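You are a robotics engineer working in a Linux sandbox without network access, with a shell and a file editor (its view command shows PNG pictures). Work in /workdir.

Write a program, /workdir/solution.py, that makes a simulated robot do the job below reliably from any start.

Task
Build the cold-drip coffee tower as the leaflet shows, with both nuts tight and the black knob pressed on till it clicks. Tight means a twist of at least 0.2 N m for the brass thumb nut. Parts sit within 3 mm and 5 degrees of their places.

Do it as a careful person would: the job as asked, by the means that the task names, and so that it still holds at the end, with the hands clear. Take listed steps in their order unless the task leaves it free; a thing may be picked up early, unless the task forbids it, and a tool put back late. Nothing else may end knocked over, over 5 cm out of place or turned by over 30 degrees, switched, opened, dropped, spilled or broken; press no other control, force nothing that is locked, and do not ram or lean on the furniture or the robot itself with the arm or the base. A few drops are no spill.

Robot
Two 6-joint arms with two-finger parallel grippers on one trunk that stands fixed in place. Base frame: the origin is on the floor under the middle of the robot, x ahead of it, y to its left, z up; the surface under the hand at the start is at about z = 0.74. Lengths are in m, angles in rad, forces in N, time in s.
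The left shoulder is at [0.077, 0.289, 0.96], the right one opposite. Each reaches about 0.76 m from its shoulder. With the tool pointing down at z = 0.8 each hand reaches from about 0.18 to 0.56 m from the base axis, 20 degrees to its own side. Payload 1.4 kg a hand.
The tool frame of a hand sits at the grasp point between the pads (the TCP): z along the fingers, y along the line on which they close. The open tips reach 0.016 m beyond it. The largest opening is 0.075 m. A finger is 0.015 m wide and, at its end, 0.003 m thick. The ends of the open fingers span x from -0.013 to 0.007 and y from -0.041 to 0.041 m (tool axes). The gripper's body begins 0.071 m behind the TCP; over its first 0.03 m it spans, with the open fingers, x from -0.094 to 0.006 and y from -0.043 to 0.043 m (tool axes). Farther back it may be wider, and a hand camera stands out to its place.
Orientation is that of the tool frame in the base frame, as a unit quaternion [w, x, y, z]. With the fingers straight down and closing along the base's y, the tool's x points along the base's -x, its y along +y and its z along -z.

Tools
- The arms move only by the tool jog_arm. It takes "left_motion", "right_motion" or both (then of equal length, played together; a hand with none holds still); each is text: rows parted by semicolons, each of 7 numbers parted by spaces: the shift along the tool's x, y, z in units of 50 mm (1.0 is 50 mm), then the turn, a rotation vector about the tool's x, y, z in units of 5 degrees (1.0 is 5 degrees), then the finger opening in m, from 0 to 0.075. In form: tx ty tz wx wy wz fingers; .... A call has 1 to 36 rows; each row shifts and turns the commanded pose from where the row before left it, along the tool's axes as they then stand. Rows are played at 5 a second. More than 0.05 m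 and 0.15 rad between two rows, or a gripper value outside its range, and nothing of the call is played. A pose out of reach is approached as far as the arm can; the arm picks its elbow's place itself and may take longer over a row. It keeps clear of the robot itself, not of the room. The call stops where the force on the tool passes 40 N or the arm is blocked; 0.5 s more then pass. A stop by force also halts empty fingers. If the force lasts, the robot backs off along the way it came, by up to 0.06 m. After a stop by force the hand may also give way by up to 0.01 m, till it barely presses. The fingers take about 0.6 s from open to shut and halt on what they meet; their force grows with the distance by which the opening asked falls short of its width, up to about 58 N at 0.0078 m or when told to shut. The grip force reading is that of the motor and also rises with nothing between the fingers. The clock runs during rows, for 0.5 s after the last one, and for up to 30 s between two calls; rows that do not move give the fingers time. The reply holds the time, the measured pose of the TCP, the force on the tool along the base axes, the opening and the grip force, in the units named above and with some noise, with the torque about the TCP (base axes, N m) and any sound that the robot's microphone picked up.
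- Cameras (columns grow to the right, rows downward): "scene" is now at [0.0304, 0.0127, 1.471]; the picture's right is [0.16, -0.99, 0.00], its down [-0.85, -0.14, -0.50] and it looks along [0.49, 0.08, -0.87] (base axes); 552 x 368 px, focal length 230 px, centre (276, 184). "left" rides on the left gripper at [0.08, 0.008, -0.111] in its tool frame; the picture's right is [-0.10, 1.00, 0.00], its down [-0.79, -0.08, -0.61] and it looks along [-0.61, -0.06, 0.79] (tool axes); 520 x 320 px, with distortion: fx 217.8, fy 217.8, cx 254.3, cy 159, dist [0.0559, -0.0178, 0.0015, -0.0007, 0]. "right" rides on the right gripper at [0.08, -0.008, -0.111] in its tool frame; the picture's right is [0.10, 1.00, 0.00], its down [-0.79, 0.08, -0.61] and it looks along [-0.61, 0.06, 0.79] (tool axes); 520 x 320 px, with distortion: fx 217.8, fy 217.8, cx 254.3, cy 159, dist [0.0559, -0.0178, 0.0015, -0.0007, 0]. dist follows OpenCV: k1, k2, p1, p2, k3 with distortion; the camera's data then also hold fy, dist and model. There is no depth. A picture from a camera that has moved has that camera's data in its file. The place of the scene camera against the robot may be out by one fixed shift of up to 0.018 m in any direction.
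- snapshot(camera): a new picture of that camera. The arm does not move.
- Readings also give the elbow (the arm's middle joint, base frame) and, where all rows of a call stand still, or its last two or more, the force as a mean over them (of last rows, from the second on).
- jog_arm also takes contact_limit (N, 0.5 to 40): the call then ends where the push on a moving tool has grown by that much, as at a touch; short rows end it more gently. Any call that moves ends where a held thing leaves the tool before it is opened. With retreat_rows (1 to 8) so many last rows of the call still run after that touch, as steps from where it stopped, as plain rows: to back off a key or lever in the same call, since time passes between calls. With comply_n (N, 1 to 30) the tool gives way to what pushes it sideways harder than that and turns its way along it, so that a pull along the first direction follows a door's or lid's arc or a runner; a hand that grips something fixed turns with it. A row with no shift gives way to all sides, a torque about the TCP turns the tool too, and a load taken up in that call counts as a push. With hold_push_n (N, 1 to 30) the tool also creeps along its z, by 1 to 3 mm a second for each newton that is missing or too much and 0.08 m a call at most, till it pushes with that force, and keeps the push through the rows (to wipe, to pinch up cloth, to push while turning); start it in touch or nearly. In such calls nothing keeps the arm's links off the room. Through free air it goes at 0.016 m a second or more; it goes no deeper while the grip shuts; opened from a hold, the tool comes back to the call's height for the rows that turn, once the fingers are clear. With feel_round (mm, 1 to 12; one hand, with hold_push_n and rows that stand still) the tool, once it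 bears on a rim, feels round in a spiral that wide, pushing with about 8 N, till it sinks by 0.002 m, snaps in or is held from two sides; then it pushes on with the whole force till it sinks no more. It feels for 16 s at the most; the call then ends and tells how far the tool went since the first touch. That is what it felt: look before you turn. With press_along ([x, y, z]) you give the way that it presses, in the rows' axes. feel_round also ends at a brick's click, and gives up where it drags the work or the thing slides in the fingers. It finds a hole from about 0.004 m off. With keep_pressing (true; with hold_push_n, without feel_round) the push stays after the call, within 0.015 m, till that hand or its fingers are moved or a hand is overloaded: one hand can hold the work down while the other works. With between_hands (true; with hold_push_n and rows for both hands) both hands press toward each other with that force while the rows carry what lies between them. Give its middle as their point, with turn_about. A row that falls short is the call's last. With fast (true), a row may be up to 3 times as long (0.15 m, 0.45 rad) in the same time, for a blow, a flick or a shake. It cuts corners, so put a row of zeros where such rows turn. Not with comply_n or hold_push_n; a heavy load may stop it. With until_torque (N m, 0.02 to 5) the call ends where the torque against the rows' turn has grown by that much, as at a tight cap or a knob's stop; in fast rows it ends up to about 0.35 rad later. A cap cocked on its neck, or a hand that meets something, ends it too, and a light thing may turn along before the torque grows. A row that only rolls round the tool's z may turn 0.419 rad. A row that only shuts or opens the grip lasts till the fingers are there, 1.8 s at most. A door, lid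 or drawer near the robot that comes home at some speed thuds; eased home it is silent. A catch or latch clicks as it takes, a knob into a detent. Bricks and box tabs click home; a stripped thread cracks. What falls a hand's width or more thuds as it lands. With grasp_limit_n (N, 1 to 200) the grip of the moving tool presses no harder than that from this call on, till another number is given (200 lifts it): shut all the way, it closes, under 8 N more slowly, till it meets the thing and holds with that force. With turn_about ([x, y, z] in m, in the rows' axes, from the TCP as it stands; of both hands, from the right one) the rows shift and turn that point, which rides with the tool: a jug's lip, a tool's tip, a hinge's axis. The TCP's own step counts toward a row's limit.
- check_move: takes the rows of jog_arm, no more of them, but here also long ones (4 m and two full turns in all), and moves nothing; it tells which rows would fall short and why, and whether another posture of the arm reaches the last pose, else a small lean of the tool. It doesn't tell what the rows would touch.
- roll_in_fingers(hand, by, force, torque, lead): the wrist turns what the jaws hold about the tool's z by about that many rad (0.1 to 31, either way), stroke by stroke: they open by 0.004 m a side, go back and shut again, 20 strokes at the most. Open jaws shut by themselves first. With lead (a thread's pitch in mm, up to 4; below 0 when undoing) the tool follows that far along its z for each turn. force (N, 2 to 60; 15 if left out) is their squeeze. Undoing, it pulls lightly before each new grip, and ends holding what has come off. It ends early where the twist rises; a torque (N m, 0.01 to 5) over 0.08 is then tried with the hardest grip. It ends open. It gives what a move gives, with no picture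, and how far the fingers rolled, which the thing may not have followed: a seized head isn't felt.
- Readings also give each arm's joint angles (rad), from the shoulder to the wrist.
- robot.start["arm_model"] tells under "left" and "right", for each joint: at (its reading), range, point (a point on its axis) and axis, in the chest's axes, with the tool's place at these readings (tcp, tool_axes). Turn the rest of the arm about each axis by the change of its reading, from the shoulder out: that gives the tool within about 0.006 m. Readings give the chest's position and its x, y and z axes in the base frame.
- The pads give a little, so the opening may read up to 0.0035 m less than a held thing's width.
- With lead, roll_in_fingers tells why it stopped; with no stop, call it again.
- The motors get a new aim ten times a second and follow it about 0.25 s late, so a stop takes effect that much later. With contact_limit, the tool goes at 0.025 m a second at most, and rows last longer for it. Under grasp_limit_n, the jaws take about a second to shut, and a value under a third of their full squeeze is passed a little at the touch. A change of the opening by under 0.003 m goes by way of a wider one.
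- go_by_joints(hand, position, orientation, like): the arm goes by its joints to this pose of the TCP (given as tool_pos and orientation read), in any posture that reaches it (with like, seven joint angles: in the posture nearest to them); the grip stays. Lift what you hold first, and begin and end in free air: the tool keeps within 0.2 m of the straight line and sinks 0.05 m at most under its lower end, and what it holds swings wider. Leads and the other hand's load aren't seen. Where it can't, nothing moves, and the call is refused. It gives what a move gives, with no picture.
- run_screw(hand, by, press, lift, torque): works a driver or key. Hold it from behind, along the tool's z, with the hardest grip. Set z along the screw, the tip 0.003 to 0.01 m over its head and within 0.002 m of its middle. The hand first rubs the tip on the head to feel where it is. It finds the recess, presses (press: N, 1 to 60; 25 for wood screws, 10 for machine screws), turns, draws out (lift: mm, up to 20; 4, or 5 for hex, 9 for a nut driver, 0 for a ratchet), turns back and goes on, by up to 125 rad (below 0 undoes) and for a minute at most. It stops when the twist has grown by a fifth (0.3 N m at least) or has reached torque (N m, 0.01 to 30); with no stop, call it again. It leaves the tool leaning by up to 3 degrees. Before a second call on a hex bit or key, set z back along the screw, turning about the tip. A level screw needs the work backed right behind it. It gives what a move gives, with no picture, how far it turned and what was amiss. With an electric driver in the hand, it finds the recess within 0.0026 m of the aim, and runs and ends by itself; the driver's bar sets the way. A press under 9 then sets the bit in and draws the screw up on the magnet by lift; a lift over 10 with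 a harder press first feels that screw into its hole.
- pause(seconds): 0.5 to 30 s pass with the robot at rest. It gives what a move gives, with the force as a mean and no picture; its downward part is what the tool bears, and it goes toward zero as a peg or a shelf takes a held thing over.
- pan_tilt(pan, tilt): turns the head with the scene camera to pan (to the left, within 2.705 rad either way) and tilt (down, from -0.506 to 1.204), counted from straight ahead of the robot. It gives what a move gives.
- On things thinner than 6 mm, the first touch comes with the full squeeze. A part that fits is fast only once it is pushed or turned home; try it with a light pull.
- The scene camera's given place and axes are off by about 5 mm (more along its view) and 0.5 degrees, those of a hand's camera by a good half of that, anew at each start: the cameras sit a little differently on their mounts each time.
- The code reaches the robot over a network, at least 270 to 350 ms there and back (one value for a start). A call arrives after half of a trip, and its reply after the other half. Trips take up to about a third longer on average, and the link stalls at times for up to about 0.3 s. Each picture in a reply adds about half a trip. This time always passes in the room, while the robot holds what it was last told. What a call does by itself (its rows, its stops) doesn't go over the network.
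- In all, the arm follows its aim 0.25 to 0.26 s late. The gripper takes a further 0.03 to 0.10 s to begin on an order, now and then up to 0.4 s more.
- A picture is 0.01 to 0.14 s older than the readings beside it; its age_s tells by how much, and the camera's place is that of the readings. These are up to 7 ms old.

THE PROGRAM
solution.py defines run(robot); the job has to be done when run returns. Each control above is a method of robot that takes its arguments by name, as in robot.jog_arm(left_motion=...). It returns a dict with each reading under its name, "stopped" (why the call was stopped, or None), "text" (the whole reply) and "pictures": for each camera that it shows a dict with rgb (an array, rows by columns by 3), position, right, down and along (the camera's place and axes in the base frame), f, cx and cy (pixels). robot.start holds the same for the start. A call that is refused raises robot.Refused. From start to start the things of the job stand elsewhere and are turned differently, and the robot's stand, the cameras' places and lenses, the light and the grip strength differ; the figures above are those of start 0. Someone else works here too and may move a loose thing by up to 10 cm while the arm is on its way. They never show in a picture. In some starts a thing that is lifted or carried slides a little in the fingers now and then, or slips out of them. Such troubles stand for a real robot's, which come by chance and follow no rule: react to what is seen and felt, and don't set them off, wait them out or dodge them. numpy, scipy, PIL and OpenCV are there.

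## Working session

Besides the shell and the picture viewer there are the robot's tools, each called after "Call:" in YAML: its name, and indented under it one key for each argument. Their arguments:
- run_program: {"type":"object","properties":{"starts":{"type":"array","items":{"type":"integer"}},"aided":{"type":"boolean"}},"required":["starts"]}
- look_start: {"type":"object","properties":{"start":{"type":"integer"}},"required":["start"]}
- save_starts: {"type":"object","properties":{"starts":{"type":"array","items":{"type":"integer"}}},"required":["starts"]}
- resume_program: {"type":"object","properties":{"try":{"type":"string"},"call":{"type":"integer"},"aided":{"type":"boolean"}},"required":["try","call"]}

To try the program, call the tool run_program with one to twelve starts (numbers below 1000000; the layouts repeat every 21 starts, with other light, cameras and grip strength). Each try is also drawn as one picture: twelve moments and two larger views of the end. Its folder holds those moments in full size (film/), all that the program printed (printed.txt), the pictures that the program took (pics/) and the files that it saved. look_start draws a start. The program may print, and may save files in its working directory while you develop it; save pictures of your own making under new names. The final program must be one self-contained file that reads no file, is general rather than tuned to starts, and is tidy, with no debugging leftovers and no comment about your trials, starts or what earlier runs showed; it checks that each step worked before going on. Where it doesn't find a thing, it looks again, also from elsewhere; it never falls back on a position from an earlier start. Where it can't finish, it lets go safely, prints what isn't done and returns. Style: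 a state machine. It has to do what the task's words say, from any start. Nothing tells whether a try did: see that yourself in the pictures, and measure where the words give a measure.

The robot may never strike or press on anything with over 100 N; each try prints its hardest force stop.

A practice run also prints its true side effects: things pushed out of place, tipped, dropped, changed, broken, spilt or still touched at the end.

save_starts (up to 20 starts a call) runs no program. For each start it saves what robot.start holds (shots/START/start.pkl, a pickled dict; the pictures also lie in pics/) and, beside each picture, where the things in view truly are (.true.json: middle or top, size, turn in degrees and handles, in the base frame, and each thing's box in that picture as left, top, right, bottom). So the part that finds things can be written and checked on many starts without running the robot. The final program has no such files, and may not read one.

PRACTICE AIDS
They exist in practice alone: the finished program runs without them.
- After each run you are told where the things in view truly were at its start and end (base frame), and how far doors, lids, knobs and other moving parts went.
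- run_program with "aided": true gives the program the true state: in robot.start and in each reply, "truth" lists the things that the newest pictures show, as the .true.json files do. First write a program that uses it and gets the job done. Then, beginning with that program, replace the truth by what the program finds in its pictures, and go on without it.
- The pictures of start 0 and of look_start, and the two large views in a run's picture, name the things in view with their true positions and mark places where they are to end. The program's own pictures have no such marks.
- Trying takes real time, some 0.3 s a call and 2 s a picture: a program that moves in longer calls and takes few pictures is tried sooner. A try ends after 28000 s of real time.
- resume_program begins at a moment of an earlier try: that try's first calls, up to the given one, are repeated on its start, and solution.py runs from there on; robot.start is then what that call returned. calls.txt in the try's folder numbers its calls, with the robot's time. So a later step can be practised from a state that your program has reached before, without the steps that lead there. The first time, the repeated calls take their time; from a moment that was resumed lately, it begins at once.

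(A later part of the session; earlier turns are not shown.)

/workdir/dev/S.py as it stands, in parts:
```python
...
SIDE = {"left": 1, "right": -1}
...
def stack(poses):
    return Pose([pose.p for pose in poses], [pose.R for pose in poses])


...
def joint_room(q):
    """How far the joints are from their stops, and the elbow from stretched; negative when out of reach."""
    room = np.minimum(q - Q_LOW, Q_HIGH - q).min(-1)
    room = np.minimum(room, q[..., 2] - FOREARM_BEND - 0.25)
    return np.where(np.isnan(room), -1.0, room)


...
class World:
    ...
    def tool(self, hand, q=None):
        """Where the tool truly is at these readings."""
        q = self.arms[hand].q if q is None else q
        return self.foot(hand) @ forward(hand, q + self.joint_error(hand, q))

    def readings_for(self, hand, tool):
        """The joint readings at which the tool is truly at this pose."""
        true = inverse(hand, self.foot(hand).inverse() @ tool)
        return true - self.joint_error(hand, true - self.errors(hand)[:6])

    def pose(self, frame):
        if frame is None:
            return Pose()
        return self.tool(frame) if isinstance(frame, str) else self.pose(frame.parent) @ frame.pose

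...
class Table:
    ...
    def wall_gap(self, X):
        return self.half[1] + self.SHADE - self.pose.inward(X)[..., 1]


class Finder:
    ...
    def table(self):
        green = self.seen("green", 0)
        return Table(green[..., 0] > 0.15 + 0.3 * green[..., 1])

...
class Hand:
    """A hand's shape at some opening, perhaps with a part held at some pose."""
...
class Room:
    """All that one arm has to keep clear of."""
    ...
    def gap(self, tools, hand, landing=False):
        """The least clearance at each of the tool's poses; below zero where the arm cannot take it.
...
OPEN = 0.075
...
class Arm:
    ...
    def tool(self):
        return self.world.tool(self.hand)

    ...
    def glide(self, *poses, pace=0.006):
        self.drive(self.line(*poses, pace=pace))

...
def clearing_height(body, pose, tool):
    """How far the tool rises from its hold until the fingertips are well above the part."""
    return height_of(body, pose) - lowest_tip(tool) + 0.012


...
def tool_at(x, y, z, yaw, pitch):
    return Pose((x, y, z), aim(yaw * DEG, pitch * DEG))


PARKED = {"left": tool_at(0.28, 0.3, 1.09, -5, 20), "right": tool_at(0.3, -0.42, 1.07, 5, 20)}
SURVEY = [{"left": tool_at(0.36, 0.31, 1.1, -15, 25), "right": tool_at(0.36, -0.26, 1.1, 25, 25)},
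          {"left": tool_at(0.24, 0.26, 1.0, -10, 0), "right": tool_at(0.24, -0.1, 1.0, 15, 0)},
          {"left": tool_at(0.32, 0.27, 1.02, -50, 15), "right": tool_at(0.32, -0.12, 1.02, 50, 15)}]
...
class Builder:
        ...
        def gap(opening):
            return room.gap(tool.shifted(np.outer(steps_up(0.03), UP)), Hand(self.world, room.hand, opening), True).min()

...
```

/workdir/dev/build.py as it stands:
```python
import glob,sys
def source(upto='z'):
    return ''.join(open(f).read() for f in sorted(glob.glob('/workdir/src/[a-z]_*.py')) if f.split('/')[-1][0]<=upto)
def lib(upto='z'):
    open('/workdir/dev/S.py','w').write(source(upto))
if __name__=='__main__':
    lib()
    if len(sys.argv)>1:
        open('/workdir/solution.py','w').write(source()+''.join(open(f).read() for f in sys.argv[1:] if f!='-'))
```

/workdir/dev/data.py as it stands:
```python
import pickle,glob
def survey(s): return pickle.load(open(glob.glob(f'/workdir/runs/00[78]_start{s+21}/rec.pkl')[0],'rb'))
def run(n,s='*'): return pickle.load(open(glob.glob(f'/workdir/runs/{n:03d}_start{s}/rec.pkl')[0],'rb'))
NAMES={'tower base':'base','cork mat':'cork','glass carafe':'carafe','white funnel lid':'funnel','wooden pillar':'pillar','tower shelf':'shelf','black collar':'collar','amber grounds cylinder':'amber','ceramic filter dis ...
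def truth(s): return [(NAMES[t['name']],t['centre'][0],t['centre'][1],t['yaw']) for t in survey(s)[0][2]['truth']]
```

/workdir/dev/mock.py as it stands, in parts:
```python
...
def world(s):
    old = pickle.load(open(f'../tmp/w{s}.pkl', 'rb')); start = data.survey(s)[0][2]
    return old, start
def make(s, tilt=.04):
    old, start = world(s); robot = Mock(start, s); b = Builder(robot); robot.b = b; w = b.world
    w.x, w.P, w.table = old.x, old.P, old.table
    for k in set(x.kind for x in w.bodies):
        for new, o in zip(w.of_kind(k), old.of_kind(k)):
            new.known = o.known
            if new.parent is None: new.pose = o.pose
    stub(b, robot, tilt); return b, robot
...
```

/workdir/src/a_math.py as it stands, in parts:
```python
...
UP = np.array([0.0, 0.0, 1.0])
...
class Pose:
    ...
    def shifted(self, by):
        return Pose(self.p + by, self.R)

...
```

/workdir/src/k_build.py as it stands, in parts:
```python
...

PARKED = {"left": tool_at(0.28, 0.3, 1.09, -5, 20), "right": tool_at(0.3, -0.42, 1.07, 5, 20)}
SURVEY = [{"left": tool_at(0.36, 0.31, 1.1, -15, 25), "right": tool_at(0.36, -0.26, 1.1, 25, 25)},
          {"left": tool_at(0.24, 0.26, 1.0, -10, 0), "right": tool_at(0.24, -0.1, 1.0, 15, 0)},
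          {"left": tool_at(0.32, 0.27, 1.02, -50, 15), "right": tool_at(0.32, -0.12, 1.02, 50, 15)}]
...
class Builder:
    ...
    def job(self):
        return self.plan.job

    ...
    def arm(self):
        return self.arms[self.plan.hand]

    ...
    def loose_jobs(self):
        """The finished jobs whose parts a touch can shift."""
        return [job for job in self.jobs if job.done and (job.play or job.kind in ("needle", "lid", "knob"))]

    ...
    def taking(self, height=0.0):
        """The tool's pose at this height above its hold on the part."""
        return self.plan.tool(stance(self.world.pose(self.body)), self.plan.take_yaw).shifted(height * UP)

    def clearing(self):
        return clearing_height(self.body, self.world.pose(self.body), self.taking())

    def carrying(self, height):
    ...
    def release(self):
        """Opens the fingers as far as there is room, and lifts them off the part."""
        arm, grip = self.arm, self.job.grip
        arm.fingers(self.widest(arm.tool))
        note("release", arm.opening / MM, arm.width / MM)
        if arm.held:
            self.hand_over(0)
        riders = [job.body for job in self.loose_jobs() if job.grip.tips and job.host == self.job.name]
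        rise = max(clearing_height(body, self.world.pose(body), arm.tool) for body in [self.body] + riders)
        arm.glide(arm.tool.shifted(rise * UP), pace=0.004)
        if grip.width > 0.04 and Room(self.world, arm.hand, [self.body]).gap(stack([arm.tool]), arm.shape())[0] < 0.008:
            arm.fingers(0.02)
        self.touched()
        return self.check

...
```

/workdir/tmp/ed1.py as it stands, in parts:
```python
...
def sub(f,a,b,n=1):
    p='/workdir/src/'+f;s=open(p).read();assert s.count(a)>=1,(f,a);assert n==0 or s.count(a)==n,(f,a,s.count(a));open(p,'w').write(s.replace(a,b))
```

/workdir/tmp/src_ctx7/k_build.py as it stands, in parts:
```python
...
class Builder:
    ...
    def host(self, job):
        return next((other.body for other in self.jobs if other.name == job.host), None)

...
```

```bash
cd /workdir/dev; cat > t30.py <<'EOF'
from mock import *
np.set_printoptions(precision=2)
W=[make(s)[0].world for s in (0,2,6,13,18)]
for h in SIDE:
  print(h,W[0].readings_for(h,PARKED[h]))
  for k,P in enumerate(SURVEY): print(' survey',k,min(joint_room(w.readings_for(h,P[h])) for w in W))
for h,y0,yaw0 in (('left',.3,-5),('right',-.42,5)):
  for x in (.24,.28,.32):
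    for z in (1.03,1.05,1.07,1.09):
      print(h,x,z,[round(min(float(joint_room(w.readings_for(h,tool_at(x,y0,z,yaw0,p)))) for w in W),2) for p in (15,20,25,30,35,40)],[round(float(min(Room(w,h,alone=True).gap(stack([tool_at(x,y0,z,yaw0,p)]),Hand(w,h,OPEN))[0] for w in W)),3) for p in (20,30,40)])
print([np.round(w.table.wall_gap(np.array([.3,.3,1.])),3) for w in W])
EOF
python3 t30.py
```

```text
left [-0.01 -0.24  1.58  1.48  1.56 -0.04]
 survey 0 0.10283987389341287
 survey 1 0.07190380058824797
 survey 2 0.17432291362987296
right [-0.48 -0.1   1.55  1.38  1.4  -0.54]
 survey 0 0.15631734216818294
 survey 1 0.12983510158265288
 survey 2 0.2957813121777837
left 0.24 1.03 [0.13, 0.2, 0.26, 0.32, 0.38, 0.44] [0.03, 0.025, 0.011]
left 0.24 1.05 [0.06, 0.12, 0.19, 0.25, 0.31, 0.38] [0.03, 0.03, 0.021]
left 0.24 1.07 [-0.01, 0.05, 0.12, 0.18, 0.25, 0.32] [0.03, 0.03, 0.03]
left 0.24 1.09 [-0.09, -0.02, 0.05, 0.12, 0.19, 0.26] [-1.0, 0.03, 0.03]
left 0.28 1.03 [0.18, 0.26, 0.33, 0.41, 0.48, 0.55] [0.03, 0.03, 0.02]
left 0.28 1.05 [0.11, 0.18, 0.26, 0.33, 0.41, 0.49] [0.03, 0.03, 0.028]
left 0.28 1.07 [0.03, 0.1, 0.18, 0.26, 0.34, 0.42] [0.03, 0.03, 0.03]
left 0.28 1.09 [-0.05, 0.03, 0.11, 0.19, 0.27, 0.35] [-1.0, 0.03, 0.03]
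left 0.32 1.03 [0.21, 0.3, 0.38, 0.47, 0.56, 0.65] [0.03, 0.03, 0.03]
left 0.32 1.05 [0.13, 0.22, 0.31, 0.39, 0.48, 0.57] [0.03, 0.03, 0.03]
left 0.32 1.07 [0.05, 0.14, 0.23, 0.32, 0.41, 0.5] [0.03, 0.03, 0.03]
left 0.32 1.09 [-0.04, 0.06, 0.15, 0.24, 0.34, 0.43] [0.03, 0.03, 0.03]
right 0.24 1.03 [0.17, 0.22, 0.27, 0.31, 0.35, 0.39] [0.03, 0.03, 0.03]
right 0.24 1.05 [0.09, 0.14, 0.19, 0.24, 0.28, 0.32] [0.03, 0.03, 0.03]
right 0.24 1.07 [0.02, 0.07, 0.12, 0.17, 0.21, 0.25] [0.03, 0.03, 0.03]
right 0.24 1.09 [-0.06, -0.01, 0.04, 0.09, 0.14, 0.18] [-1.0, 0.03, 0.03]
right 0.28 1.03 [0.21, 0.28, 0.34, 0.4, 0.46, 0.53] [0.03, 0.03, 0.03]
right 0.28 1.05 [0.13, 0.2, 0.26, 0.33, 0.39, 0.45] [0.03, 0.03, 0.03]
right 0.28 1.07 [0.05, 0.12, 0.19, 0.25, 0.32, 0.38] [0.03, 0.03, 0.03]
right 0.28 1.09 [-0.03, 0.04, 0.11, 0.17, 0.24, 0.31] [-1.0, 0.03, 0.03]
right 0.32 1.03 [0.23, 0.31, 0.39, 0.47, 0.55, 0.63] [0.03, 0.03, 0.03]
right 0.32 1.05 [0.15, 0.23, 0.31, 0.39, 0.47, 0.55] [0.03, 0.03, 0.03]
right 0.32 1.07 [0.07, 0.15, 0.23, 0.31, 0.39, 0.48] [0.03, 0.03, 0.03]
right 0.32 1.09 [-0.02, 0.06, 0.15, 0.23, 0.32, 0.4] [0.03, 0.03, 0.03]
[np.float64(0.144), np.float64(0.138), np.float64(0.213), np.float64(0.207), np.float64(0.189)]
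```

```bash
cd /workdir; cat tmp/ed1.py | head; cat > tmp/e3.py <<'EOF'
from ed1 import sub
K='k_build.py'
sub(K,'''PARKED = {"left": tool_at(0.28, 0.3, 1.09, -5, 20), "right": tool_at(0.3, -0.42, 1.07, 5, 20)}''','''PARKED = {"left": tool_at(0.28, 0.3, 1.08, -5, 30), "right": tool_at(0.3, -0.42, 1.07, 5, 25)}''')
sub(K,'''{"left": tool_at(0.24, 0.26, 1.0, -10, 0), "right": tool_at(0.24, -0.1, 1.0, 15, 0)}''','''{"left": tool_at(0.24, 0.26, 0.99, -10, 3), "right": tool_at(0.24, -0.1, 1.0, 15, 0)}''')
sub(K,'''    def clearing(self):
        return clearing_height(self.body, self.world.pose(self.body), self.taking())
''','''    def riders(self, host):
        """The finished jobs whose parts ride on this job's part."""
        return [rider for job in self.jobs if job.done and job.host == host.name for rider in [job] + self.riders(job)]

    def clearing(self, tool=None):
        """How far the tool rises from its hold until the fingertips are well above the part and what rides on it."""
        bodies = [self.body] + [job.body for job in self.riders(self.job)]
        return max(clearing_height(body, self.world.pose(body), tool or self.taking()) for body in bodies)
''')
sub(K,'''        riders = [job.body for job in self.loose_jobs() if job.grip.tips and job.host == self.job.name]
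        rise = max(clearing_height(body, self.world.pose(body), arm.tool) for body in [self.body] + riders)
        arm.glide(arm.tool.shifted(rise * UP), pace=0.004)
''','''        arm.glide(arm.tool.shifted(self.clearing(arm.tool) * UP), pace=0.004)
''')
EOF
cd tmp; python3 e3.py; cd ..; grep -n "class Pose" -A45 src/a_math.py | grep -n "def \|__len__\|__bool__"; grep -rn "getcwd" dev/*.py | head -3; ls runs | tail -5; ls runs/027_start21 | head -20
```

```text
import re
def sub(f,a,b,n=1):
    p='/workdir/src/'+f;s=open(p).read();assert s.count(a)>=1,(f,a);assert n==0 or s.count(a)==n,(f,a,s.count(a));open(p,'w').write(s.replace(a,b))
4:75-    def __init__(self, p=(0, 0, 0), R=np.eye(3)):
9:80-    def __matmul__(self, other):
12:83-    def __getitem__(self, i):
15:86-    def inverse(self):
19:90-    def outward(self, X):
22:93-    def inward(self, X):
25:96-    def shifted(self, by):
29:100-    def yaw(self):
33:104-    def tilt(self):
37:108-def stack(poses):
41:112-def blend(a, b, shares):
dev/e4.py:24:        print('real',time.time()-t,t,os.getcwd(),os.path.exists('/workdir/dev/kin.py'),os.cpu_count())
026_start31
027_start21
027_start22
027_start23
027_start26
calls.txt
drive.txt
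film.png
log.txt
printed.txt
rec.pkl
see
solution.py
state
```

```bash
cd /workdir/dev; python3 - <<'EOF'
import data
print({s:[t[1:3] for t in data.truth(s) if t[0]=='base'][0] for s in range(20)})
EOF
cat > xhead.py <<'EOF'
import data
B={s:[t[1:3] for t in data.truth(s) if t[0]=='base'][0] for s in range(20)}
open('lay.py','w').write('''
BASES = %r
def layout(b):
    c = [t['centre'] for t in b.robot.start['truth'] if t['name'] == 'tower base'][0]
    return min(BASES, key=lambda s: np.hypot(BASES[s][0] - c[0], BASES[s][1] - c[1]))
FRAME = ['lower pillar 1', 'lower pillar 2', 'lower shelf', 'upper pillar 1', 'upper pillar 2', 'upper shelf']
TOP = ['upper collar', 'water flask', 'needle', 'wooden lid', 'knob']
def only(b, names): b.jobs = [j for j in b.jobs if j.name in names]
''' % B)
EOF
python3 xhead.py; cat > x.py <<'EOF'
def PREPARE(b):
    only(b, FRAME + {0: ['nut 1'], 1: ['nut 2'], 2: TOP, 3: TOP}[layout(b)])
EOF
python3 build.py harness.py lay.py x.py; export OMP_NUM_THREADS=1 OPENBLAS_NUM_THREADS=1; (nohup python3 mock.py $(seq 0 19) > ../tmp/m1.txt 2>&1 &)
```

```text
{0: (0.447, 0.053), 1: (0.366, 0.067), 2: (0.382, 0.078), 3: (0.439, 0.087), 4: (0.446, 0.099), 5: (0.433, 0.097), 6: (0.479, 0.146), 7: (0.435, 0.132), 8: (0.44, 0.178), 9: (0.426, 0.095), 10: (0.409, 0.093), 11: (0.365, 0.087), 12: (0.452, 0.099), 13: (0.485, 0.14), 14: (0.45, 0.08), 15: (0.447, 0.131), 16: (0.437, 0.148), 17: (0.445, 0.205), 18: (0.475, 0.111), 19: (0.485, 0.14)}
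```

Call:
run_program:
  starts: [42,43,44,45]
  aided: true

```text
start 42: the program did not end by itself; ended at 26224 s after 11799 calls; force stops 0; side effects: none; picture: runs/029_start42/film.png
truly, at the start (base frame, m): tower base middle [0.447, 0.053, 0.857], turned -84.0 degrees; cork mat middle [0.326, 0.053, 0.745], turned 98.0 degrees; glass carafe middle [0.385, -0.086, 0.769], turned 160.0 degrees; white funnel lid middle [0.274, -0.028, 0.747], turned -94.0 degrees; wooden pillar middle [0.533, -0.079, 0.793], turned -89.0 degrees; wooden pillar middle [0.534, -0.127, 0.793], turned -89.0 degrees; wooden pillar middle [0.581, -0.078, 0.793], turned -89.0 degrees; wooden pillar middle [0.582, -0.126, 0.793], turned -89.0 degrees; tower shelf middle [0.558, 0.059, 0.745], turned -94.0 degrees; black collar middle [0.259, 0.155, 0.748], turned -44.0 degrees; tower shelf middle [0.553, 0.251, 0.745], turned -89.0 degrees; black collar middle [0.276, 0.255, 0.748], turned -110.0 degrees; amber grounds cylinder middle [0.366, 0.228, 0.773], turned 26.0 degrees; ceramic filter disc middle [0.292, 0.341, 0.761], turned 8.0 degrees; steel drip dish middle [0.458, 0.315, 0.747], turned 67.0 degrees; blue water flask middle [0.553, 0.391, 0.779], turned 3.0 degrees
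truly, at the end (base frame, m): tower base middle [0.447, 0.053, 0.857], turned -84.0 degrees; cork mat middle [0.326, 0.053, 0.745], turned 98.0 degrees; glass carafe middle [0.385, -0.086, 0.769], turned 160.0 degrees; white funnel lid middle [0.274, -0.028, 0.747], turned -94.0 degrees; wooden pillar middle [0.533, -0.079, 0.793], turned -89.0 degrees; wooden pillar middle [0.534, -0.127, 0.793], turned -89.0 degrees; wooden pillar middle [0.581, -0.078, 0.793], turned -89.0 degrees; wooden pillar middle [0.582, -0.126, 0.793], turned -89.0 degrees; tower shelf middle [0.558, 0.059, 0.745], turned -94.0 degrees; black collar middle [0.259, 0.155, 0.748], turned -44.0 degrees; tower shelf middle [0.553, 0.251, 0.745], turned -89.0 degrees; black collar middle [0.276, 0.255, 0.748], turned -110.0 degrees; amber grounds cylinder middle [0.366, 0.228, 0.773], turned 26.0 degrees; ceramic filter disc middle [0.292, 0.341, 0.761], turned 8.0 degrees; steel drip dish middle [0.458, 0.315, 0.747], turned 67.0 degrees; blue water flask middle [0.553, 0.391, 0.779], turned 3.0 degrees
Setback in state approach: the pillar is not where it was

start 43: the program ran to its end; ended at 871 s after 324 calls; force stops 0; side effects: none; picture: runs/029_start43/film.png
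truly, at the start (base frame, m): tower base middle [0.366, 0.067, 0.857], turned -101.0 degrees; cork mat middle [0.235, 0.088, 0.745], turned -81.0 degrees; glass carafe middle [0.354, -0.156, 0.769], turned -77.0 degrees; white funnel lid middle [0.238, -0.046, 0.747], turned -79.0 degrees; wooden pillar middle [0.489, -0.069, 0.793], turned -81.0 degrees; wooden pillar middle [0.496, -0.117, 0.793], turned -81.0 degrees; wooden pillar middle [0.536, -0.062, 0.793], turned -81.0 degrees; wooden pillar middle [0.544, -0.109, 0.793], turned -81.0 degrees; tower shelf middle [0.483, 0.073, 0.745], turned -94.0 degrees; black collar middle [0.249, 0.182, 0.748], turned 81.0 degrees; tower shelf middle [0.502, 0.266, 0.745], turned -73.0 degrees; black collar middle [0.215, 0.28, 0.748], turned 39.0 degrees; amber grounds cylinder middle [0.373, 0.257, 0.773], turned -168.0 degrees; ceramic filter disc middle [0.294, 0.251, 0.761], turned 180.0 degrees; steel drip dish middle [0.222, 0.376, 0.747], turned -90.0 degrees; blue water flask middle [0.394, 0.372, 0.779], turned -97.0 degrees
truly, at the end (base frame, m): tower base middle [0.366, 0.068, 0.857], turned -101.0 degrees; cork mat middle [0.235, 0.088, 0.745], turned -81.0 degrees; glass carafe middle [0.354, -0.156, 0.769], turned -77.0 degrees; white funnel lid middle [0.238, -0.046, 0.747], turned -79.0 degrees; wooden pillar middle [0.377, 0.127, 0.803], turned 12.0 degrees; wooden pillar middle [0.354, 0.009, 0.903], turned -79.0 degrees; wooden pillar middle [0.354, 0.009, 0.803], turned -14.0 degrees; wooden pillar middle [0.376, 0.127, 0.903], turned -25.0 degrees; tower shelf middle [0.365, 0.068, 0.953], turned -101.0 degrees; black collar middle [0.249, 0.182, 0.748], turned 81.0 degrees; tower shelf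 middle [0.365, 0.068, 0.853], turned -101.0 degrees; black collar middle [0.215, 0.28, 0.748], turned 39.0 degrees; amber grounds cylinder middle [0.373, 0.257, 0.773], turned -168.0 degrees; ceramic filter disc middle [0.294, 0.251, 0.761], turned 180.0 degrees; steel drip dish middle [0.222, 0.376, 0.747], turned -90.0 degrees; blue water flask middle [0.394, 0.372, 0.779], turned -97.0 degrees
The tower is built, both nuts are tight and the knob has clicked.

start 44: the program ran to its end; ended at 1439 s after 698 calls; force stops 0; side effects: ct collar1 on the floor; picture: runs/029_start44/film.png
truly, at the start (base frame, m): tower base middle [0.382, 0.078, 0.857], turned -95.0 degrees; cork mat middle [0.272, 0.096, 0.745], turned -72.0 degrees; glass carafe middle [0.384, -0.104, 0.769], turned -91.0 degrees; white funnel lid middle [0.269, -0.02, 0.747], turned -88.0 degrees; wooden pillar middle [0.478, -0.097, 0.793], turned -71.0 degrees; wooden pillar middle [0.494, -0.143, 0.793], turned -71.0 degrees; wooden pillar middle [0.523, -0.082, 0.793], turned -71.0 degrees; wooden pillar middle [0.539, -0.127, 0.793], turned -71.0 degrees; tower shelf middle [0.528, 0.055, 0.745], turned -78.0 degrees; black collar middle [0.216, 0.179, 0.748], turned -96.0 degrees; tower shelf middle [0.508, 0.244, 0.745], turned -70.0 degrees; black collar middle [0.215, 0.248, 0.748], turned -93.0 degrees; amber grounds cylinder middle [0.348, 0.275, 0.773], turned 58.0 degrees; ceramic filter disc middle [0.466, 0.387, 0.761], turned -107.0 degrees; steel drip dish middle [0.217, 0.336, 0.747], turned 90.0 degrees; blue water flask middle [0.291, 0.384, 0.779], turned -92.0 degrees
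truly, at the end (base frame, m): tower base middle [0.382, 0.078, 0.857], turned -95.0 degrees; cork mat middle [0.272, 0.096, 0.745], turned -72.0 degrees; glass carafe middle [0.384, -0.104, 0.769], turned -91.0 degrees; white funnel lid middle [0.267, -0.026, 0.747], turned -83.0 degrees; wooden pillar middle [0.387, 0.138, 0.803], turned -75.0 degrees; wooden pillar middle [0.377, 0.019, 0.903], turned -54.0 degrees; wooden pillar middle [0.377, 0.019, 0.803], turned -6.0 degrees; wooden pillar middle [0.388, 0.138, 0.903], turned -13.0 degrees; tower shelf middle [0.383, 0.078, 0.953], turned -95.0 degrees; black collar middle [0.216, 0.179, 0.748], turned -96.0 degrees; tower shelf middle [0.383, 0.078, 0.853], turned -95.0 degrees; amber grounds cylinder middle [0.348, 0.275, 0.773], turned 58.0 degrees; ceramic filter disc middle [0.466, 0.387, 0.761], turned -107.0 degrees; steel drip dish middle [0.217, 0.336, 0.747], turned 90.0 degrees; blue water flask middle [0.252, 0.024, 0.776], turned 162.0 degrees; brass valve needle middle [0.264, -0.062, 0.767], turned 176.0 degrees
Setback in state check: the lower shelf does not sit right
Setback in state peck: the knob does not go in
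Setback in state peck: the knob does not go in
Setback in state check: the water flask is not at its place
Not done: water flask, knob

start 45: the program ran to its end; ended at 1606 s after 816 calls; force stops 0; side effects: none; picture: runs/029_start45/film.png
truly, at the start (base frame, m): tower base middle [0.438, 0.087, 0.857], turned -88.0 degrees; cork mat middle [0.323, 0.045, 0.745], turned -76.0 degrees; glass carafe middle [0.394, -0.055, 0.769], turned -83.0 degrees; white funnel lid middle [0.288, -0.057, 0.747], turned -86.0 degrees; wooden pillar middle [0.495, -0.066, 0.793], turned -101.0 degrees; wooden pillar middle [0.486, -0.113, 0.793], turned -101.0 degrees; wooden pillar middle [0.542, -0.075, 0.793], turned -101.0 degrees; wooden pillar middle [0.533, -0.122, 0.793], turned -101.0 degrees; tower shelf middle [0.591, 0.052, 0.745], turned -83.0 degrees; black collar middle [0.312, 0.141, 0.748], turned -36.0 degrees; tower shelf middle [0.588, 0.28, 0.745], turned 76.0 degrees; black collar middle [0.284, 0.28, 0.748], turned -178.0 degrees; amber grounds cylinder middle [0.447, 0.419, 0.773], turned -38.0 degrees; ceramic filter disc middle [0.492, 0.234, 0.761], turned 171.0 degrees; steel drip dish middle [0.347, 0.364, 0.747], turned 8.0 degrees; blue water flask middle [0.379, 0.245, 0.779], turned -170.0 degrees
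truly, at the end (base frame, m): 
Setback in state lower: the shelf has left the fingers
Setback in state check: the upper shelf does not sit right
Setback in state revisit: the fingers did not close on the shelf
Setback in state peck: the knob does not go in
Setback in state peck: the knob does not go in
Setback in state approach: the knob is not where it was
Setback in state grasp: the fingers did not close on the knob
Setback in state approach: the knob is not where it was
Setback in state grasp: the fingers did not close on the knob
Not done: knob
```

```bash
cd /workdir; ls runs | tail -9; cat tmp/m1.txt | cut -c1-400; for s in 42 43 44 45; do tail -1 runs/029_start$s/log.txt | cut -c1-200; done; head -30 runs/029_start42/log.txt | cut -c1-200; wc -l runs/029_start42/log.txt; tail -5 runs/029_start42/calls.txt
```

```text
026_start31
027_start21
027_start22
027_start23
027_start26
029_start42
029_start43
029_start44
029_start45
The tower is built, both nuts are tight and the knob has clicked.
== 0 cpu 120 sim 1653 {'cork mat carry l': np.float64(-0.5), 'cork mat release l': np.float64(-0.5), 'funnel lid carry l': np.float64(-0.5), 'funnel lid release l': np.float64(-0.5), 'upper pillar 1 carry r': np.float64(1.0), 'nut 1 wind r': np.float64(-3.5)}
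The tower is built, both nuts are tight and the knob has clicked.
== 1 cpu 120 sim 1709 {'upper pillar 1 carry l': np.float64(1.6), 'nut 1 wind l': np.float64(-1.5)}
The tower is built, both nuts are tight and the knob has clicked.
== 2 cpu 172 sim 1863 [cork aside PLAN cork aside left 20 0.17 4.97 -66 -60 0] [dish aside PLAN dish aside left -25 0.69 3.43 -60 54 0] [nut aside PLAN nut aside left -10 1.00 6.56 0 -90 0] [collar aside PLAN collar aside left -20 0.16 2.79 -6 -48 0] {'nut 1 wind r': np.float64(-0.5)}
The tower is built, both nuts are tight and the knob has clicked.
== 3 cpu 111 sim 1677 [cork mat suit 1000.00 0 1.44] {'cork mat carry l': np.float64(0.0), 'cork mat release l': np.float64(-1.0), 'funnel lid carry l': np.float64(-0.5), 'nut 1 wind l': np.float64(-4.0)}
Setback in state approach: no clear route for the left arm
The tower is built, both nuts are tight and the knob has clicked.
== 4 cpu 113 sim 1728 [upper pillar 2 SETBACK approach no clear route for the left arm] {'cork mat carry l': np.float64(-0.5), 'cork mat release l': np.float64(-0.5), 'funnel lid carry l': np.float64(-0.5), 'nut 1 wind l': np.float64(-4.0), 'nut 2 wind l': np.float64(-1.5)}
Not done: cork mat, carafe, funnel lid, lower pillar 1, lower pillar 2, lower shelf, lower collar, amber cylinder, filter disc, drip dish, upper pillar 1, upper pillar 2, upper shelf, nut 1, nut 2, upper collar, water flask, needle, wooden lid, knob
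== 5 cpu 94 sim 10 SURVEY SURVEY SURVEY SURVEY {}
The tower is built, both nuts are tight and the knob has clicked.
== 6 cpu 100 sim 1734 [cork mat suit 1000.00 0 -1.50] [flask aside PLAN flask aside left 15 0.11 0.16 12 -6 0] {'cork mat carry l': np.float64(0.5), 'cork mat release l': np.float64(-1.0), 'funnel lid carry l': np.float64(0.5), 'upper pillar 1 carry l': np.float64(-1.0), 'nut 1 wind l': np.float64(-3.5), 'nut 2 wind l': np.float64(-3.0)}
The tower is built, both nuts are tight and the knob has clicked.
== 7 cpu 97 sim 1666 [cork mat suit 1000.00 0 -0.54] {'cork mat carry l': np.float64(-1.5), 'cork mat release l': np.float64(-0.5), 'funnel lid carry l': np.float64(0.5)}
The tower is built, both nuts are tight and the knob has clicked.
== 8 cpu 92 sim 1699 [cork mat suit 1000.00 0 8.04] {'cork mat carry l': np.float64(0.0), 'cork mat release l': np.float64(-0.5), 'funnel lid carry l': np.float64(0.0), 'nut 2 wind l': np.float64(-2.0)}
The tower is built, both nuts are tight and the knob has clicked.
== 9 cpu 86 sim 1713 [cork mat suit 1000.00 0 1.31] {'cork mat carry l': np.float64(0.0), 'cork mat release l': np.float64(-0.5), 'funnel lid carry l': np.float64(0.5), 'upper pillar 1 carry l': np.float64(0.5), 'nut 1 wind l': np.float64(-3.0)}
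The tower is built, both nuts are tight and the knob has clicked.
== 10 cpu 81 sim 1664 {'funnel lid carry l': np.float64(-0.5), 'upper pillar 1 carry l': np.float64(1.7), 'nut 1 wind l': np.float64(-2.0)}
The tower is built, both nuts are tight and the knob has clicked.
== 11 cpu 103 sim 1712 {'upper pillar 1 carry l': np.float64(0.5)}
The tower is built, both nuts are tight and the knob has clicked.
== 12 cpu 98 sim 1666 [cork mat suit 1000.00 0 -2.37] {'cork mat carry l': np.float64(0.0), 'cork mat release l': np.float64(-0.5), 'funnel lid carry l': np.float64(1.0), 'upper pillar 1 carry l': np.float64(-1.5), 'nut 1 wind l': np.float64(-4.0), 'nut 2 wind l': np.float64(-3.0)}
Setback in state approach: no clear route for the left arm
The tower is built, both nuts are tight and the knob has clicked.
== 13 cpu 91 sim 1741 [cork mat suit 57.80 0 -1.39] [upper pillar 2 SETBACK approach no clear route for the left arm] {'cork mat carry l': np.float64(0.5), 'funnel lid carry l': np.float64(0.0), 'lower pillar 1 carry l': np.float64(1.5), 'nut 1 wind l': np.float64(-4.0), 'nut 2 wind l': np.float64(-3.5)}
The tower is built, both nuts are tight and the knob has clicked.
== 14 cpu 95 sim 1670 {'cork mat carry l': np.float64(-0.5), 'cork mat release l': np.float64(-0.5), 'funnel lid carry l': np.float64(0.0), 'nut 1 wind r': np.float64(-3.0), 'nut 2 wind l': np.float64(-1.5)}
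The tower is built, both nuts are tight and the knob has clicked.
== 15 cpu 84 sim 1696 {'cork mat carry l': np.float64(0.0), 'cork mat release l': np.float64(-0.5), 'funnel lid carry l': np.float64(-0.5), 'upper pillar 1 carry l': np.float64(1.1), 'nut 1 wind l': np.float64(-4.0), 'nut 2 wind l': np.float64(-1.0)}
The tower is built, both nuts are tight and the knob has clicked.
== 16 cpu 98 sim 1675 [cork mat suit 1000.00 0 5.83] {'cork mat carry l': np.float64(0.0), 'cork mat release l': np.float64(-0.5), 'funnel lid carry l': np.float64(-1.0), 'nut 1 wind l': np.float64(-2.0)}
The tower is built, both nuts are tight and the knob has clicked.
== 17 cpu 95 sim 1669 [cork mat suit 1000.00 0 -3.99] {'cork mat carry l': np.float64(-1.0), 'cork mat release l': np.float64(-0.5), 'funnel lid carry l': np.float64(1.0), 'upper pillar 1 carry l': np.float64(0.0), 'nut 2 wind l': np.float64(-2.5)}
Setback in state wind: the left arm cannot reach that far
Setback in state wind: the left arm cannot reach that far
Setback in state wind: the left arm cannot reach that far
Setback in state wind: the left arm cannot reach that far
Setback in state wind: the left arm cannot reach that far
Setback in state wind: the left arm cannot reach that far
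Setback in state wind: the left arm cannot reach that far
Setback in state wind: the left arm cannot reach that far
Not done: nut 1, nut 2, upper collar, water flask, needle, wooden lid, knob
== 18 cpu 65 sim 988 [nut 1 SETBACK wind the left arm cannot reach that far] [nut 1 SETBACK wind the left arm cannot reach that far] [nut 1 SETBACK wind the left arm cannot reach that far] [nut 1 SETBACK wind the left arm cannot reach that far] [nut 1 SETBACK wind the left arm cannot reach that far] [nut 1 SETBACK wind the left arm cannot reach that far] [nut 1 SETBACK wind the left arm cannot rea
The tower is built, both nuts are tight and the knob has clicked.
== 19 cpu 87 sim 1726 [cork mat suit 1000.00 0 0.09] {'cork mat carry l': np.float64(-0.5), 'cork mat release l': np.float64(-0.5), 'funnel lid carry l': np.float64(0.0), 'lower shelf approach l': np.float64(1.0), 'upper pillar 1 carry l': np.float64(1.6), 'nut 1 wind l': np.float64(-3.5), 'nut 2 wind l': np.float64(-2.5)}
11797 26214 PLAN lower pillar 1 right 60 0.13 1.39 30 6 0
324 869 END real 819 cpu 85
698 1438 END real 1744 cpu 141
816 1605 END real 1813 cpu 146
7 9 find leaflet 0.38 0.37 0.36 [668.8 182.2 740. ] 0.00
7 9 find base 0.38 0.33 0.18 [469.3  51.7 740. ] 0.00
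7 9 find rack 0.40 0.39 0.37 [ 584.1 -108.4  740. ] 0.00
7 9 find shelf 0.62 0.61 0.60 [584.2  57.  740. ] 0.00
7 9 find shelf 0.57 0.54 0.36 [576.3 251.1 740. ] 0.00
7 9 find flask 0.50 0.47 0.30 [575.2 395.4 740. ] 0.00
7 9 find amber 0.55 0.51 0.42 [386.6 229.4 740. ] 0.00
7 9 find cork 0.60 0.48 0.42 [346.1  49.1 740. ] 0.00
7 9 find lid 0.69 0.47 0.34 [ 319.8 -146.7  740. ] 0.00
7 9 find funnel 0.76 0.37 [294.3 -33.4 740. ] 0.00
7 9 find dish 0.65 0.12 0.11 [480.8 318.3 740. ] 0.00
7 9 find filter 0.53 [310.9 344.7 740. ] 0.00
7 9 find collar 0.58 0.53 [276.7 153.9 740. ] 0.00
7 9 find collar 0.53 [291.9 255.  740. ] 0.00
7 9 find nut 0.57 0.53 [ 392.2 -181.2  740. ] 0.00
7 9 find nut 0.53 [ 475.2 -201.7  740. ] 0.00
7 9 find knob 0.57 [ 503.7 -135.2  740. ] 0.00
7 9 find carafe 0.55 0.44 0.43 [410.2 -91.9 740. ] 0.00
15 30 PLAN lower pillar 1 right 60 0.30 1.53 18 6 0
23 54 amiss leaflet 0.27
23 54 MOVED leaflet [-12.   -2.5  -0. ] 0.76
23 54 amiss rack 0.24
23 54 MOVED rack [-9.7 -6.5 -0. ] 0.69
23 54 amiss shelf 0.24
23 54 MOVED shelf [-10.2 -14.2  -0.1] 0.59
23 54 approach 0.63
23 54 PLAN lower pillar 1 right 60 0.31 1.54 18 6 0
28 67 amiss rack 0.29
28 67 MOVED rack [ 9.4  6.  -0. ] 0.73
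28 67 amiss shelf 0.30
9837 runs/029_start42/log.txt
11795 26210.3 s snapshot
11796 26213.5 s jog_arm
11797 26213.9 s snapshot
11798 26223.0 s jog_arm
11799 26224.1 s go_by_joints
```

```bash
cd /workdir; sed -n 28,75p runs/029_start42/log.txt | cut -c1-160; tail -22 runs/029_start42/log.txt | cut -c1-160; du -sh runs/029_start42; df -h /workdir | tail -1; ls runs/029_start42/see | head -24 | tr '\n' ' '
```

```text
28 67 amiss rack 0.29
28 67 MOVED rack [ 9.4  6.  -0. ] 0.73
28 67 amiss shelf 0.30
28 67 MOVED shelf [10.2 14.  -0. ] 0.85
28 67 approach 0.66
28 67 PLAN lower pillar 1 right 60 0.31 1.55 18 6 0
35 83 amiss rack 0.43
35 83 MOVED rack [-8.7 -4.6 -0. ] 0.72
35 83 amiss shelf 0.32
35 83 MOVED shelf [-8.  -9.5 -0.1] 0.63
35 83 approach 0.55
35 83 PLAN lower pillar 1 right 60 0.32 1.55 18 6 0
40 95 amiss rack 0.31
40 95 find rack 0.25 0.24 0.23 [ 578.5 -102.8  740. ] 0.00
40 95 MOVED rack [10.2  4.9 -0.1] 0.65
40 95 approach 0.58
40 95 PLAN lower pillar 1 right 60 0.31 1.54 18 6 0
47 113 amiss rack 0.46
47 113 MOVED rack [-9.5 -4.7 -0. ] 0.70
47 113 approach 0.56
47 113 PLAN lower pillar 1 right 60 0.32 1.55 18 6 0
52 125 amiss rack 0.31
52 125 find rack 0.26 0.25 0.23 [ 578.1 -103.5  740. ] 0.00
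52 125 MOVED rack [9.  4.6 0.2] 0.71
52 125 approach 0.62
52 125 PLAN lower pillar 1 right 60 0.31 1.55 18 6 0
59 142 amiss rack 0.48
59 142 MOVED rack [-9.1 -4.7 -0. ] 0.70
59 142 approach 0.55
59 142 PLAN lower pillar 1 right 60 0.32 1.56 18 6 0
64 154 amiss rack 0.32
64 154 MOVED rack [ 8.6  4.6 -0. ] 0.72
64 154 approach 0.64
64 154 PLAN lower pillar 1 right 60 0.32 1.56 18 6 0
71 170 amiss rack 0.49
71 170 MOVED rack [-8.4 -4.3  0. ] 0.69
71 170 approach 0.52
71 170 PLAN lower pillar 1 right 60 0.32 1.57 18 6 0
76 182 amiss rack 0.31
76 182 MOVED rack [ 8.2  4.4 -0. ] 0.73
76 182 approach 0.64
76 182 PLAN lower pillar 1 right 60 0.33 1.57 18 6 0
83 198 amiss rack 0.49
83 198 MOVED rack [-8.5 -4.4  0. ] 0.71
83 198 approach 0.57
83 198 PLAN lower pillar 1 right 60 0.33 1.57 18 6 0
88 211 amiss rack 0.31
88 211 MOVED rack [ 8.2  4.5 -0. ] 0.72
11773 26161 approach 0.61
11773 26161 PLAN lower pillar 1 right 60 0.13 1.39 30 6 0
11778 26172 amiss rack 0.33
11778 26172 MOVED rack [ 8.6  4.6 -0. ] 0.70
11778 26172 approach 0.71
11778 26172 PLAN lower pillar 1 right 60 0.13 1.39 30 6 0
11785 26187 amiss rack 0.39
11785 26187 MOVED rack [-8.6 -4.5  0. ] 0.65
11785 26187 amiss flask 0.25
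11785 26187 find flask None None
11785 26187 approach 0.61
11785 26187 PLAN lower pillar 1 right 60 0.13 1.39 30 6 0
11790 26198 amiss rack 0.34
11790 26198 MOVED rack [ 8.3  4.5 -0. ] 0.69
11790 26198 approach 0.68
11790 26198 PLAN lower pillar 1 right 60 0.13 1.39 30 6 0
11797 26214 amiss rack 0.38
11797 26214 MOVED rack [-8.6 -4.6  0. ] 0.63
11797 26214 amiss flask 0.20
11797 26214 find flask None None
11797 26214 approach 0.59
11797 26214 PLAN lower pillar 1 right 60 0.13 1.39 30 6 0
13G	runs/029_start42
/dev/vda        252G   16G   66G  20% /
0005_scene.pkl 0006_left.pkl 0007_right.pkl 0010_left.pkl 0011_right.pkl 0014_left.pkl 0015_right.pkl 0020_right.pkl 0021_scene.pkl 0023_right.pkl 0027_right.pkl 0028_scene.pkl 0032_right.pkl 0033_scene.pkl 0035_right.pkl 0039_right.pkl 0040_scene.pkl 0044_right.pkl 0045_scene.pkl 0047_right.pkl 0051_right.pkl 0052_scene.pkl 0056_right.pkl 0057_scene.pkl 
```

```bash
cd /workdir; awk '/PLAN needle/{f=1} f' runs/029_start45/log.txt | grep -v "grasp miss" | cut -c1-170 | head -120
```

```text
356 776 PLAN needle left 45 0.30 1.04 -48 6 0
365 799 approach 0.62
367 805 width 10.60 24.2
368 808 suit 1.10 0.50 5.99
372 821 amiss amber 0.37
372 821 find amber 0.12 [446.6 436.9 740. ] 0.00
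372 821 carry 0.68 [ -1.7  -1.6 100.5] [62.1 -0.2 66.3] 1.86
372 821 suit 1.12 1 5.88
375 828 amiss amber 0.36
375 828 find amber 0.12 [446.6 438.9 740. ] 0.00
375 828 align 0.61 [-1.3 -0.6 30.2] 0.14 [ 0.  14.   0.  -2.3  5.8  0. ] [0.4 0.2 0.2]
376 831 align 0.61 [-0.3  0.3 30.1] 0.16 [ 0.  12.6  0.  -0.8 -0.2  0. ] [0.4 0.2 0.3]
377 833 enter [ 0.2  0.6 -5.2] [0.3 0.1 1.4]
378 835 press [ -1.3   0.4 -12.1] [ 2.4 -0.8  1.9]
379 837 lower [ 0.4 -1.   2.5] [ 1.1 -1.1 -0.1]
380 839 lower2 [ 0.7 -0.2 -0.7] [-1.1 -0.4  2.1]
381 841 release 27.20 26.70
384 844 amiss amber 0.37
384 844 find amber None None
384 844 CHECK needle 0.66 [-0.5  0.8 -0.6] 0.86 0.65
384 844 PLAN wooden lid left 35 0.12 0.37 -60 -30 0
390 862 amiss rack 0.35
390 862 MOVED rack [-2.1  2.6 -0. ] 0.74
390 862 approach 0.90
390 862 PLAN wooden lid left 35 0.12 0.37 -60 -30 0
397 873 approach 0.71
401 881 width 55.20 18.6
402 884 suit 0.29 1 -30.14
406 897 carry 0.69 [-1.1 -0.6 44.9] [ 7.3 -0.  20.7] 0.59
406 897 suit 0.28 1 -30.12
409 901 align 0.68 [ 0.8 -0.2 34.1] 0.16 [ 0.  12.5  0.   8.3 -1.5  0. ] [0.3 0.3 0.2]
410 904 align 0.68 [-1.3  1.1 32.7] 0.65 [ 0.  12.   0.  -2.3 -1.9  0. ] [0.3 0.3 0.3]
411 906 enter [ 0.6 -0.4 -5.9] [-1.7  0.9 -1.5]
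412 908 lower [ 0.7 -0.1  3.4] [ 2.5 -1.7  1.7]
413 910 lower2 [ 1.3 -0.4  1.4] [ 0.4 -0.5  5.2]
414 911 release 74.00 74.30
417 914 CHECK wooden lid 0.61 [0.1 1.1 1.2] 0.93 0.72
417 914 PLAN knob left 40 0.27 0.92 -84 6 0
425 935 approach 0.79
428 942 width 22.70 39.5
429 944 suit 1.12 0.50 6.29
433 958 carry 0.72 [-2.  -2.8 27.2] [13.4 -0.2 19.5] 0.96
433 958 suit 1.23 1 6.28
436 962 align 0.69 [-0.8 -0.7 20.4] 0.61 [ 0.  15.1  0.   4.5  5.8  0. ] [0.3 0.2 0.2]
437 965 align 0.69 [-0.8 -0.5 20.1] 0.57 [ 0.  14.5  0.   3.6  4.8  0. ] [0.3 0.2 0.2]
438 966 align 0.69 [-1.9  1.3 19.6] 0.64 [ 0.  14.4  0.  -3.7  0.1  0. ] [0.4 0.3 0.3]
439 968 align 0.69 [-1.6  1.  19.9] 0.62 [ 0.  14.8  0.  -2.   0.6  0. ] [0.4 0.3 0.3]
440 970 enter [ 0.2 -0.4 -3.8] [-1.1  1.  -0.6]
441 972 press [ -1.    0.7 -11.4] [ 2.6 -2.8  2.4]
442 974 REPLY ['heard: snap']
442 974 CLICK 3 [0.  0.1 0.5] [ 1.4 -1.7  2. ]
443 975 CLICK 6 [ 0.   0.2 -0.1] [0.5 0.8 5. ]
444 976 CLICK 10 [ 0.2  0.1 -0.9] [1.8 0.  9.1]
445 978 CLICK 14 [ 0.7  0.3 -1.9] [-0.4  0.1 12.7]
446 979 CLICK 19 [-0.8  0.8 -2.9] [-0.5 -0.4 15.9]
447 981 CLICK 24 [-1.8  1.2 -5.7] [ 1.4 -0.2 21.2]
448 982 CLICK 29 [ -1.8   1.2 -10.2] [ 0.3 -1.  23.9]
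453 988 align 0.68 [-0.8  0.8 19.5] 0.20 [ 0.  13.2  0.   0.7 -0.8  0. ] [0.4 0.2 0.2]
454 991 enter [ 1.9 -0.4 -3.6] [-0.2  0.6 -0.5]
455 993 press [  0.8  -0.3 -11.9] [ 2.9 -2.8  1.2]
456 995 CLICK 3 [ 0.9 -0.2 -0.1] [ 1.  -0.9  4.8]
457 996 CLICK 6 [ 0.9 -0.  -0.8] [ 1.  -0.7  7.8]
458 998 CLICK 10 [ 0.3 -0.1 -1.5] [ 2.  -1.4 10.8]
459 999 CLICK 14 [-0.8  0.2 -2.4] [-0.9  0.6 11.3]
460 1001 CLICK 19 [-1.5  0.6 -3.4] [ 0.   0.2 15.2]
461 1002 CLICK 24 [-2.7  1.5 -6.1] [-0.1 -0.7 20.4]
462 1004 CLICK 29 [ -2.5   1.  -10.7] [ 0.7 -0.1 22.8]
468 1013 align 0.75 [-0.7 -0.6 18.5] 0.77 [ 0.  11.   0.   0.9  1.6  0. ] [1.1 0.2 0.4]
469 1016 enter [ 0.9 -1.3 -1.9] [-1.3 -0.3 -0.9]
470 1018 press [  1.1   0.9 -12.1] [ 2.5 -2.9  1.6]
471 1020 CLICK 3 [1.4 0.2 0.2] [ 1.7 -1.7  4.3]
472 1021 CLICK 6 [ 0.9 -0.4 -0.3] [ 1.4 -0.7  7.7]
473 1022 CLICK 10 [ 0.9 -0.3 -1.2] [0.9 0.2 8.3]
474 1024 CLICK 14 [ 0.3 -0.2 -1.9] [ 1.5 -1.2 12.2]
475 1025 CLICK 19 [-1.2  0.7 -3. ] [ 0.   0.  16.5]
476 1027 CLICK 24 [-2.5  1.2 -5.7] [-0.9 -0.1 19.5]
477 1028 CLICK 29 [ -2.4   0.8 -10.3] [-0.3  1.4 22.5]
482 1034 align 0.67 [ 2.3  0.4 18.5] 0.81 [ 0.   8.6  0.   9.9 -2.7  0. ] [0.5 0.2 0.3]
483 1037 align 0.67 [ 0.5  2.1 17.1] 0.73 [ 0.   7.1  0.  -0.5 -4.4  0. ] [0.6 0.3 0.3]
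484 1038 align 0.67 [ 0.4  1.9 17.2] 0.71 [ 0.   7.4  0.  -0.2 -3.2  0. ] [0.6 0.3 0.3]
485 1040 align 0.67 [ 0.3  1.4 17.4] 0.69 [ 0.   8.   0.   0.7 -0.6  0. ] [0.6 0.3 0.3]
486 1042 enter [ 2.3  0.3 -1.6] [-0.1  0.5 -0.1]
487 1044 press [ 2.6  0.6 -8.3] [ 2.4 -2.2  0.4]
488 1046 CLICK 3 [2.3 0.1 0.2] [ 1.7 -1.2  0.8]
489 1047 CLICK 6 [ 1.8 -0.6 -1. ] [ 1.9 -1.2  4.2]
490 1048 CLICK 10 [ 1.7 -0.5 -1.6] [ 1.7 -1.   8.8]
491 1050 CLICK 14 [ 1.  -0.1 -2.6] [-0.1 -1.3 12.5]
492 1051 CLICK 19 [-0.3  0.2 -3.6] [ 0.8 -0.5 15.2]
493 1053 CLICK 24 [-1.3  1.1 -6.1] [ 1.   0.4 19.8]
494 1054 CLICK 29 [-1.2  0.9 -9.5] [ 0.1 -1.3 24.1]
500 1063 align 0.71 [ 0.9  1.4 20.3] 0.63 [  0.   11.9   0.   10.  -15.    0. ] [0.5 0.2 0.2]
501 1066 align 0.71 [-0.9 -0.3 19.1] 0.48 [ 0.  11.2  0.   6.3 -1.8  0. ] [0.5 0.3 0.3]
502 1068 align 0.71 [-1.   0.2 19. ] 0.46 [ 0.  10.9  0.   5.3 -3.7  0. ] [0.5 0.3 0.3]
503 1069 align 0.71 [-0.9  0.3 19. ] 0.46 [ 0.  10.9  0.   5.2 -4.6  0. ] [0.5 0.3 0.3]
504 1071 align 0.71 [-0.8  0.5 19.2] 0.53 [ 0.  11.   0.   5.1 -5.8  0. ] [0.5 0.3 0.3]
505 1073 align 0.71 [-0.9  0.5 19.2] 0.53 [ 0.  11.1  0.   4.8 -5.6  0. ] [0.5 0.3 0.3]
506 1074 align 0.71 [-1.1  0.3 19.2] 0.62 [ 0.  11.3  0.   4.8 -3.9  0. ] [0.5 0.3 0.4]
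507 1076 align 0.71 [-1.1  0.2 19.2] 0.63 [ 0.  11.4  0.   4.7 -3.4  0. ] [0.5 0.3 0.4]
509 1080 enter [ 2.4 -0.5 -1.3] [-0.3  0.2  0.4]
510 1082 press [  1.9  -0.5 -11.6] [ 3.3 -1.8  1.5]
511 1083 CLICK 3 [ 1.7 -0.4 -0.1] [ 2.4 -1.5  2.5]
512 1084 CLICK 6 [ 1.3 -0.6 -0.7] [ 0.7 -1.8  4.4]
513 1086 CLICK 10 [ 0.9 -0.6 -1.4] [ 0.9 -1.1 10.3]
514 1087 CLICK 14 [ 0.2 -0.4 -2.2] [ 1.5 -0.8 13.8]
515 1089 CLICK 19 [-0.9 -0.  -3.2] [ 1.5 -0.7 16.3]
516 1090 CLICK 24 [-2.   0.9 -5.9] [-0.3  0.  21. ]
517 1092 CLICK 29 [ -1.8   0.4 -10.3] [ 1.2 -0.6 23. ]
522 1097 align 0.69 [-0.2  1.3 19.1] 0.37 [ 0.  13.   0.  -5.7 -4.8  0. ] [0.4 0.2 0.2]
523 1100 align 0.69 [-1.1 -0.9 18.3] 0.35 [ 0.  12.2  0.  -4.9  8.2  0. ] [0.5 0.3 0.3]
524 1102 align 0.69 [-0.9 -1.1 18.5] 0.38 [ 0.  12.2  0.  -3.9  8.1  0. ] [0.5 0.3 0.3]
525 1104 align 0.69 [-0.8 -0.8 18.5] 0.34 [ 0.  12.3  0.  -3.8  6.5  0. ] [0.5 0.3 0.3]
526 1105 align 0.69 [ 0.5 -0.4 19. ] 0.42 [ 0.  12.1  0.  -0.1  0.5  0. ] [0.5 0.3 0.4]
527 1107 enter [ 3.2 -0.7 -4.4] [-2.3  2.9 -1.6]
528 1109 press [ 1.5 -0.8 -9. ] [ 3.  -1.4  0.4]
529 1110 CLICK 3 [ 1.7  0.1 -0.3] [ 1.4 -1.7  2.8]
530 1112 CLICK 6 [ 1.4 -0.2 -0.8] [ 2.4 -2.   5.6]
531 1113 CLICK 10 [ 1.  -0.4 -1.2] [ 1.1 -0.1  8.4]
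532 1115 CLICK 14 [ 0.7 -0.7 -1.9] [ 1.6 -0.7 13.9]
533 1116 CLICK 19 [-0.7  0.2 -3. ] [ 0.   0.6 17. ]
534 1118 CLICK 24 [-1.8  1.1 -5.5] [ 1.2 -0.2 19. ]
```

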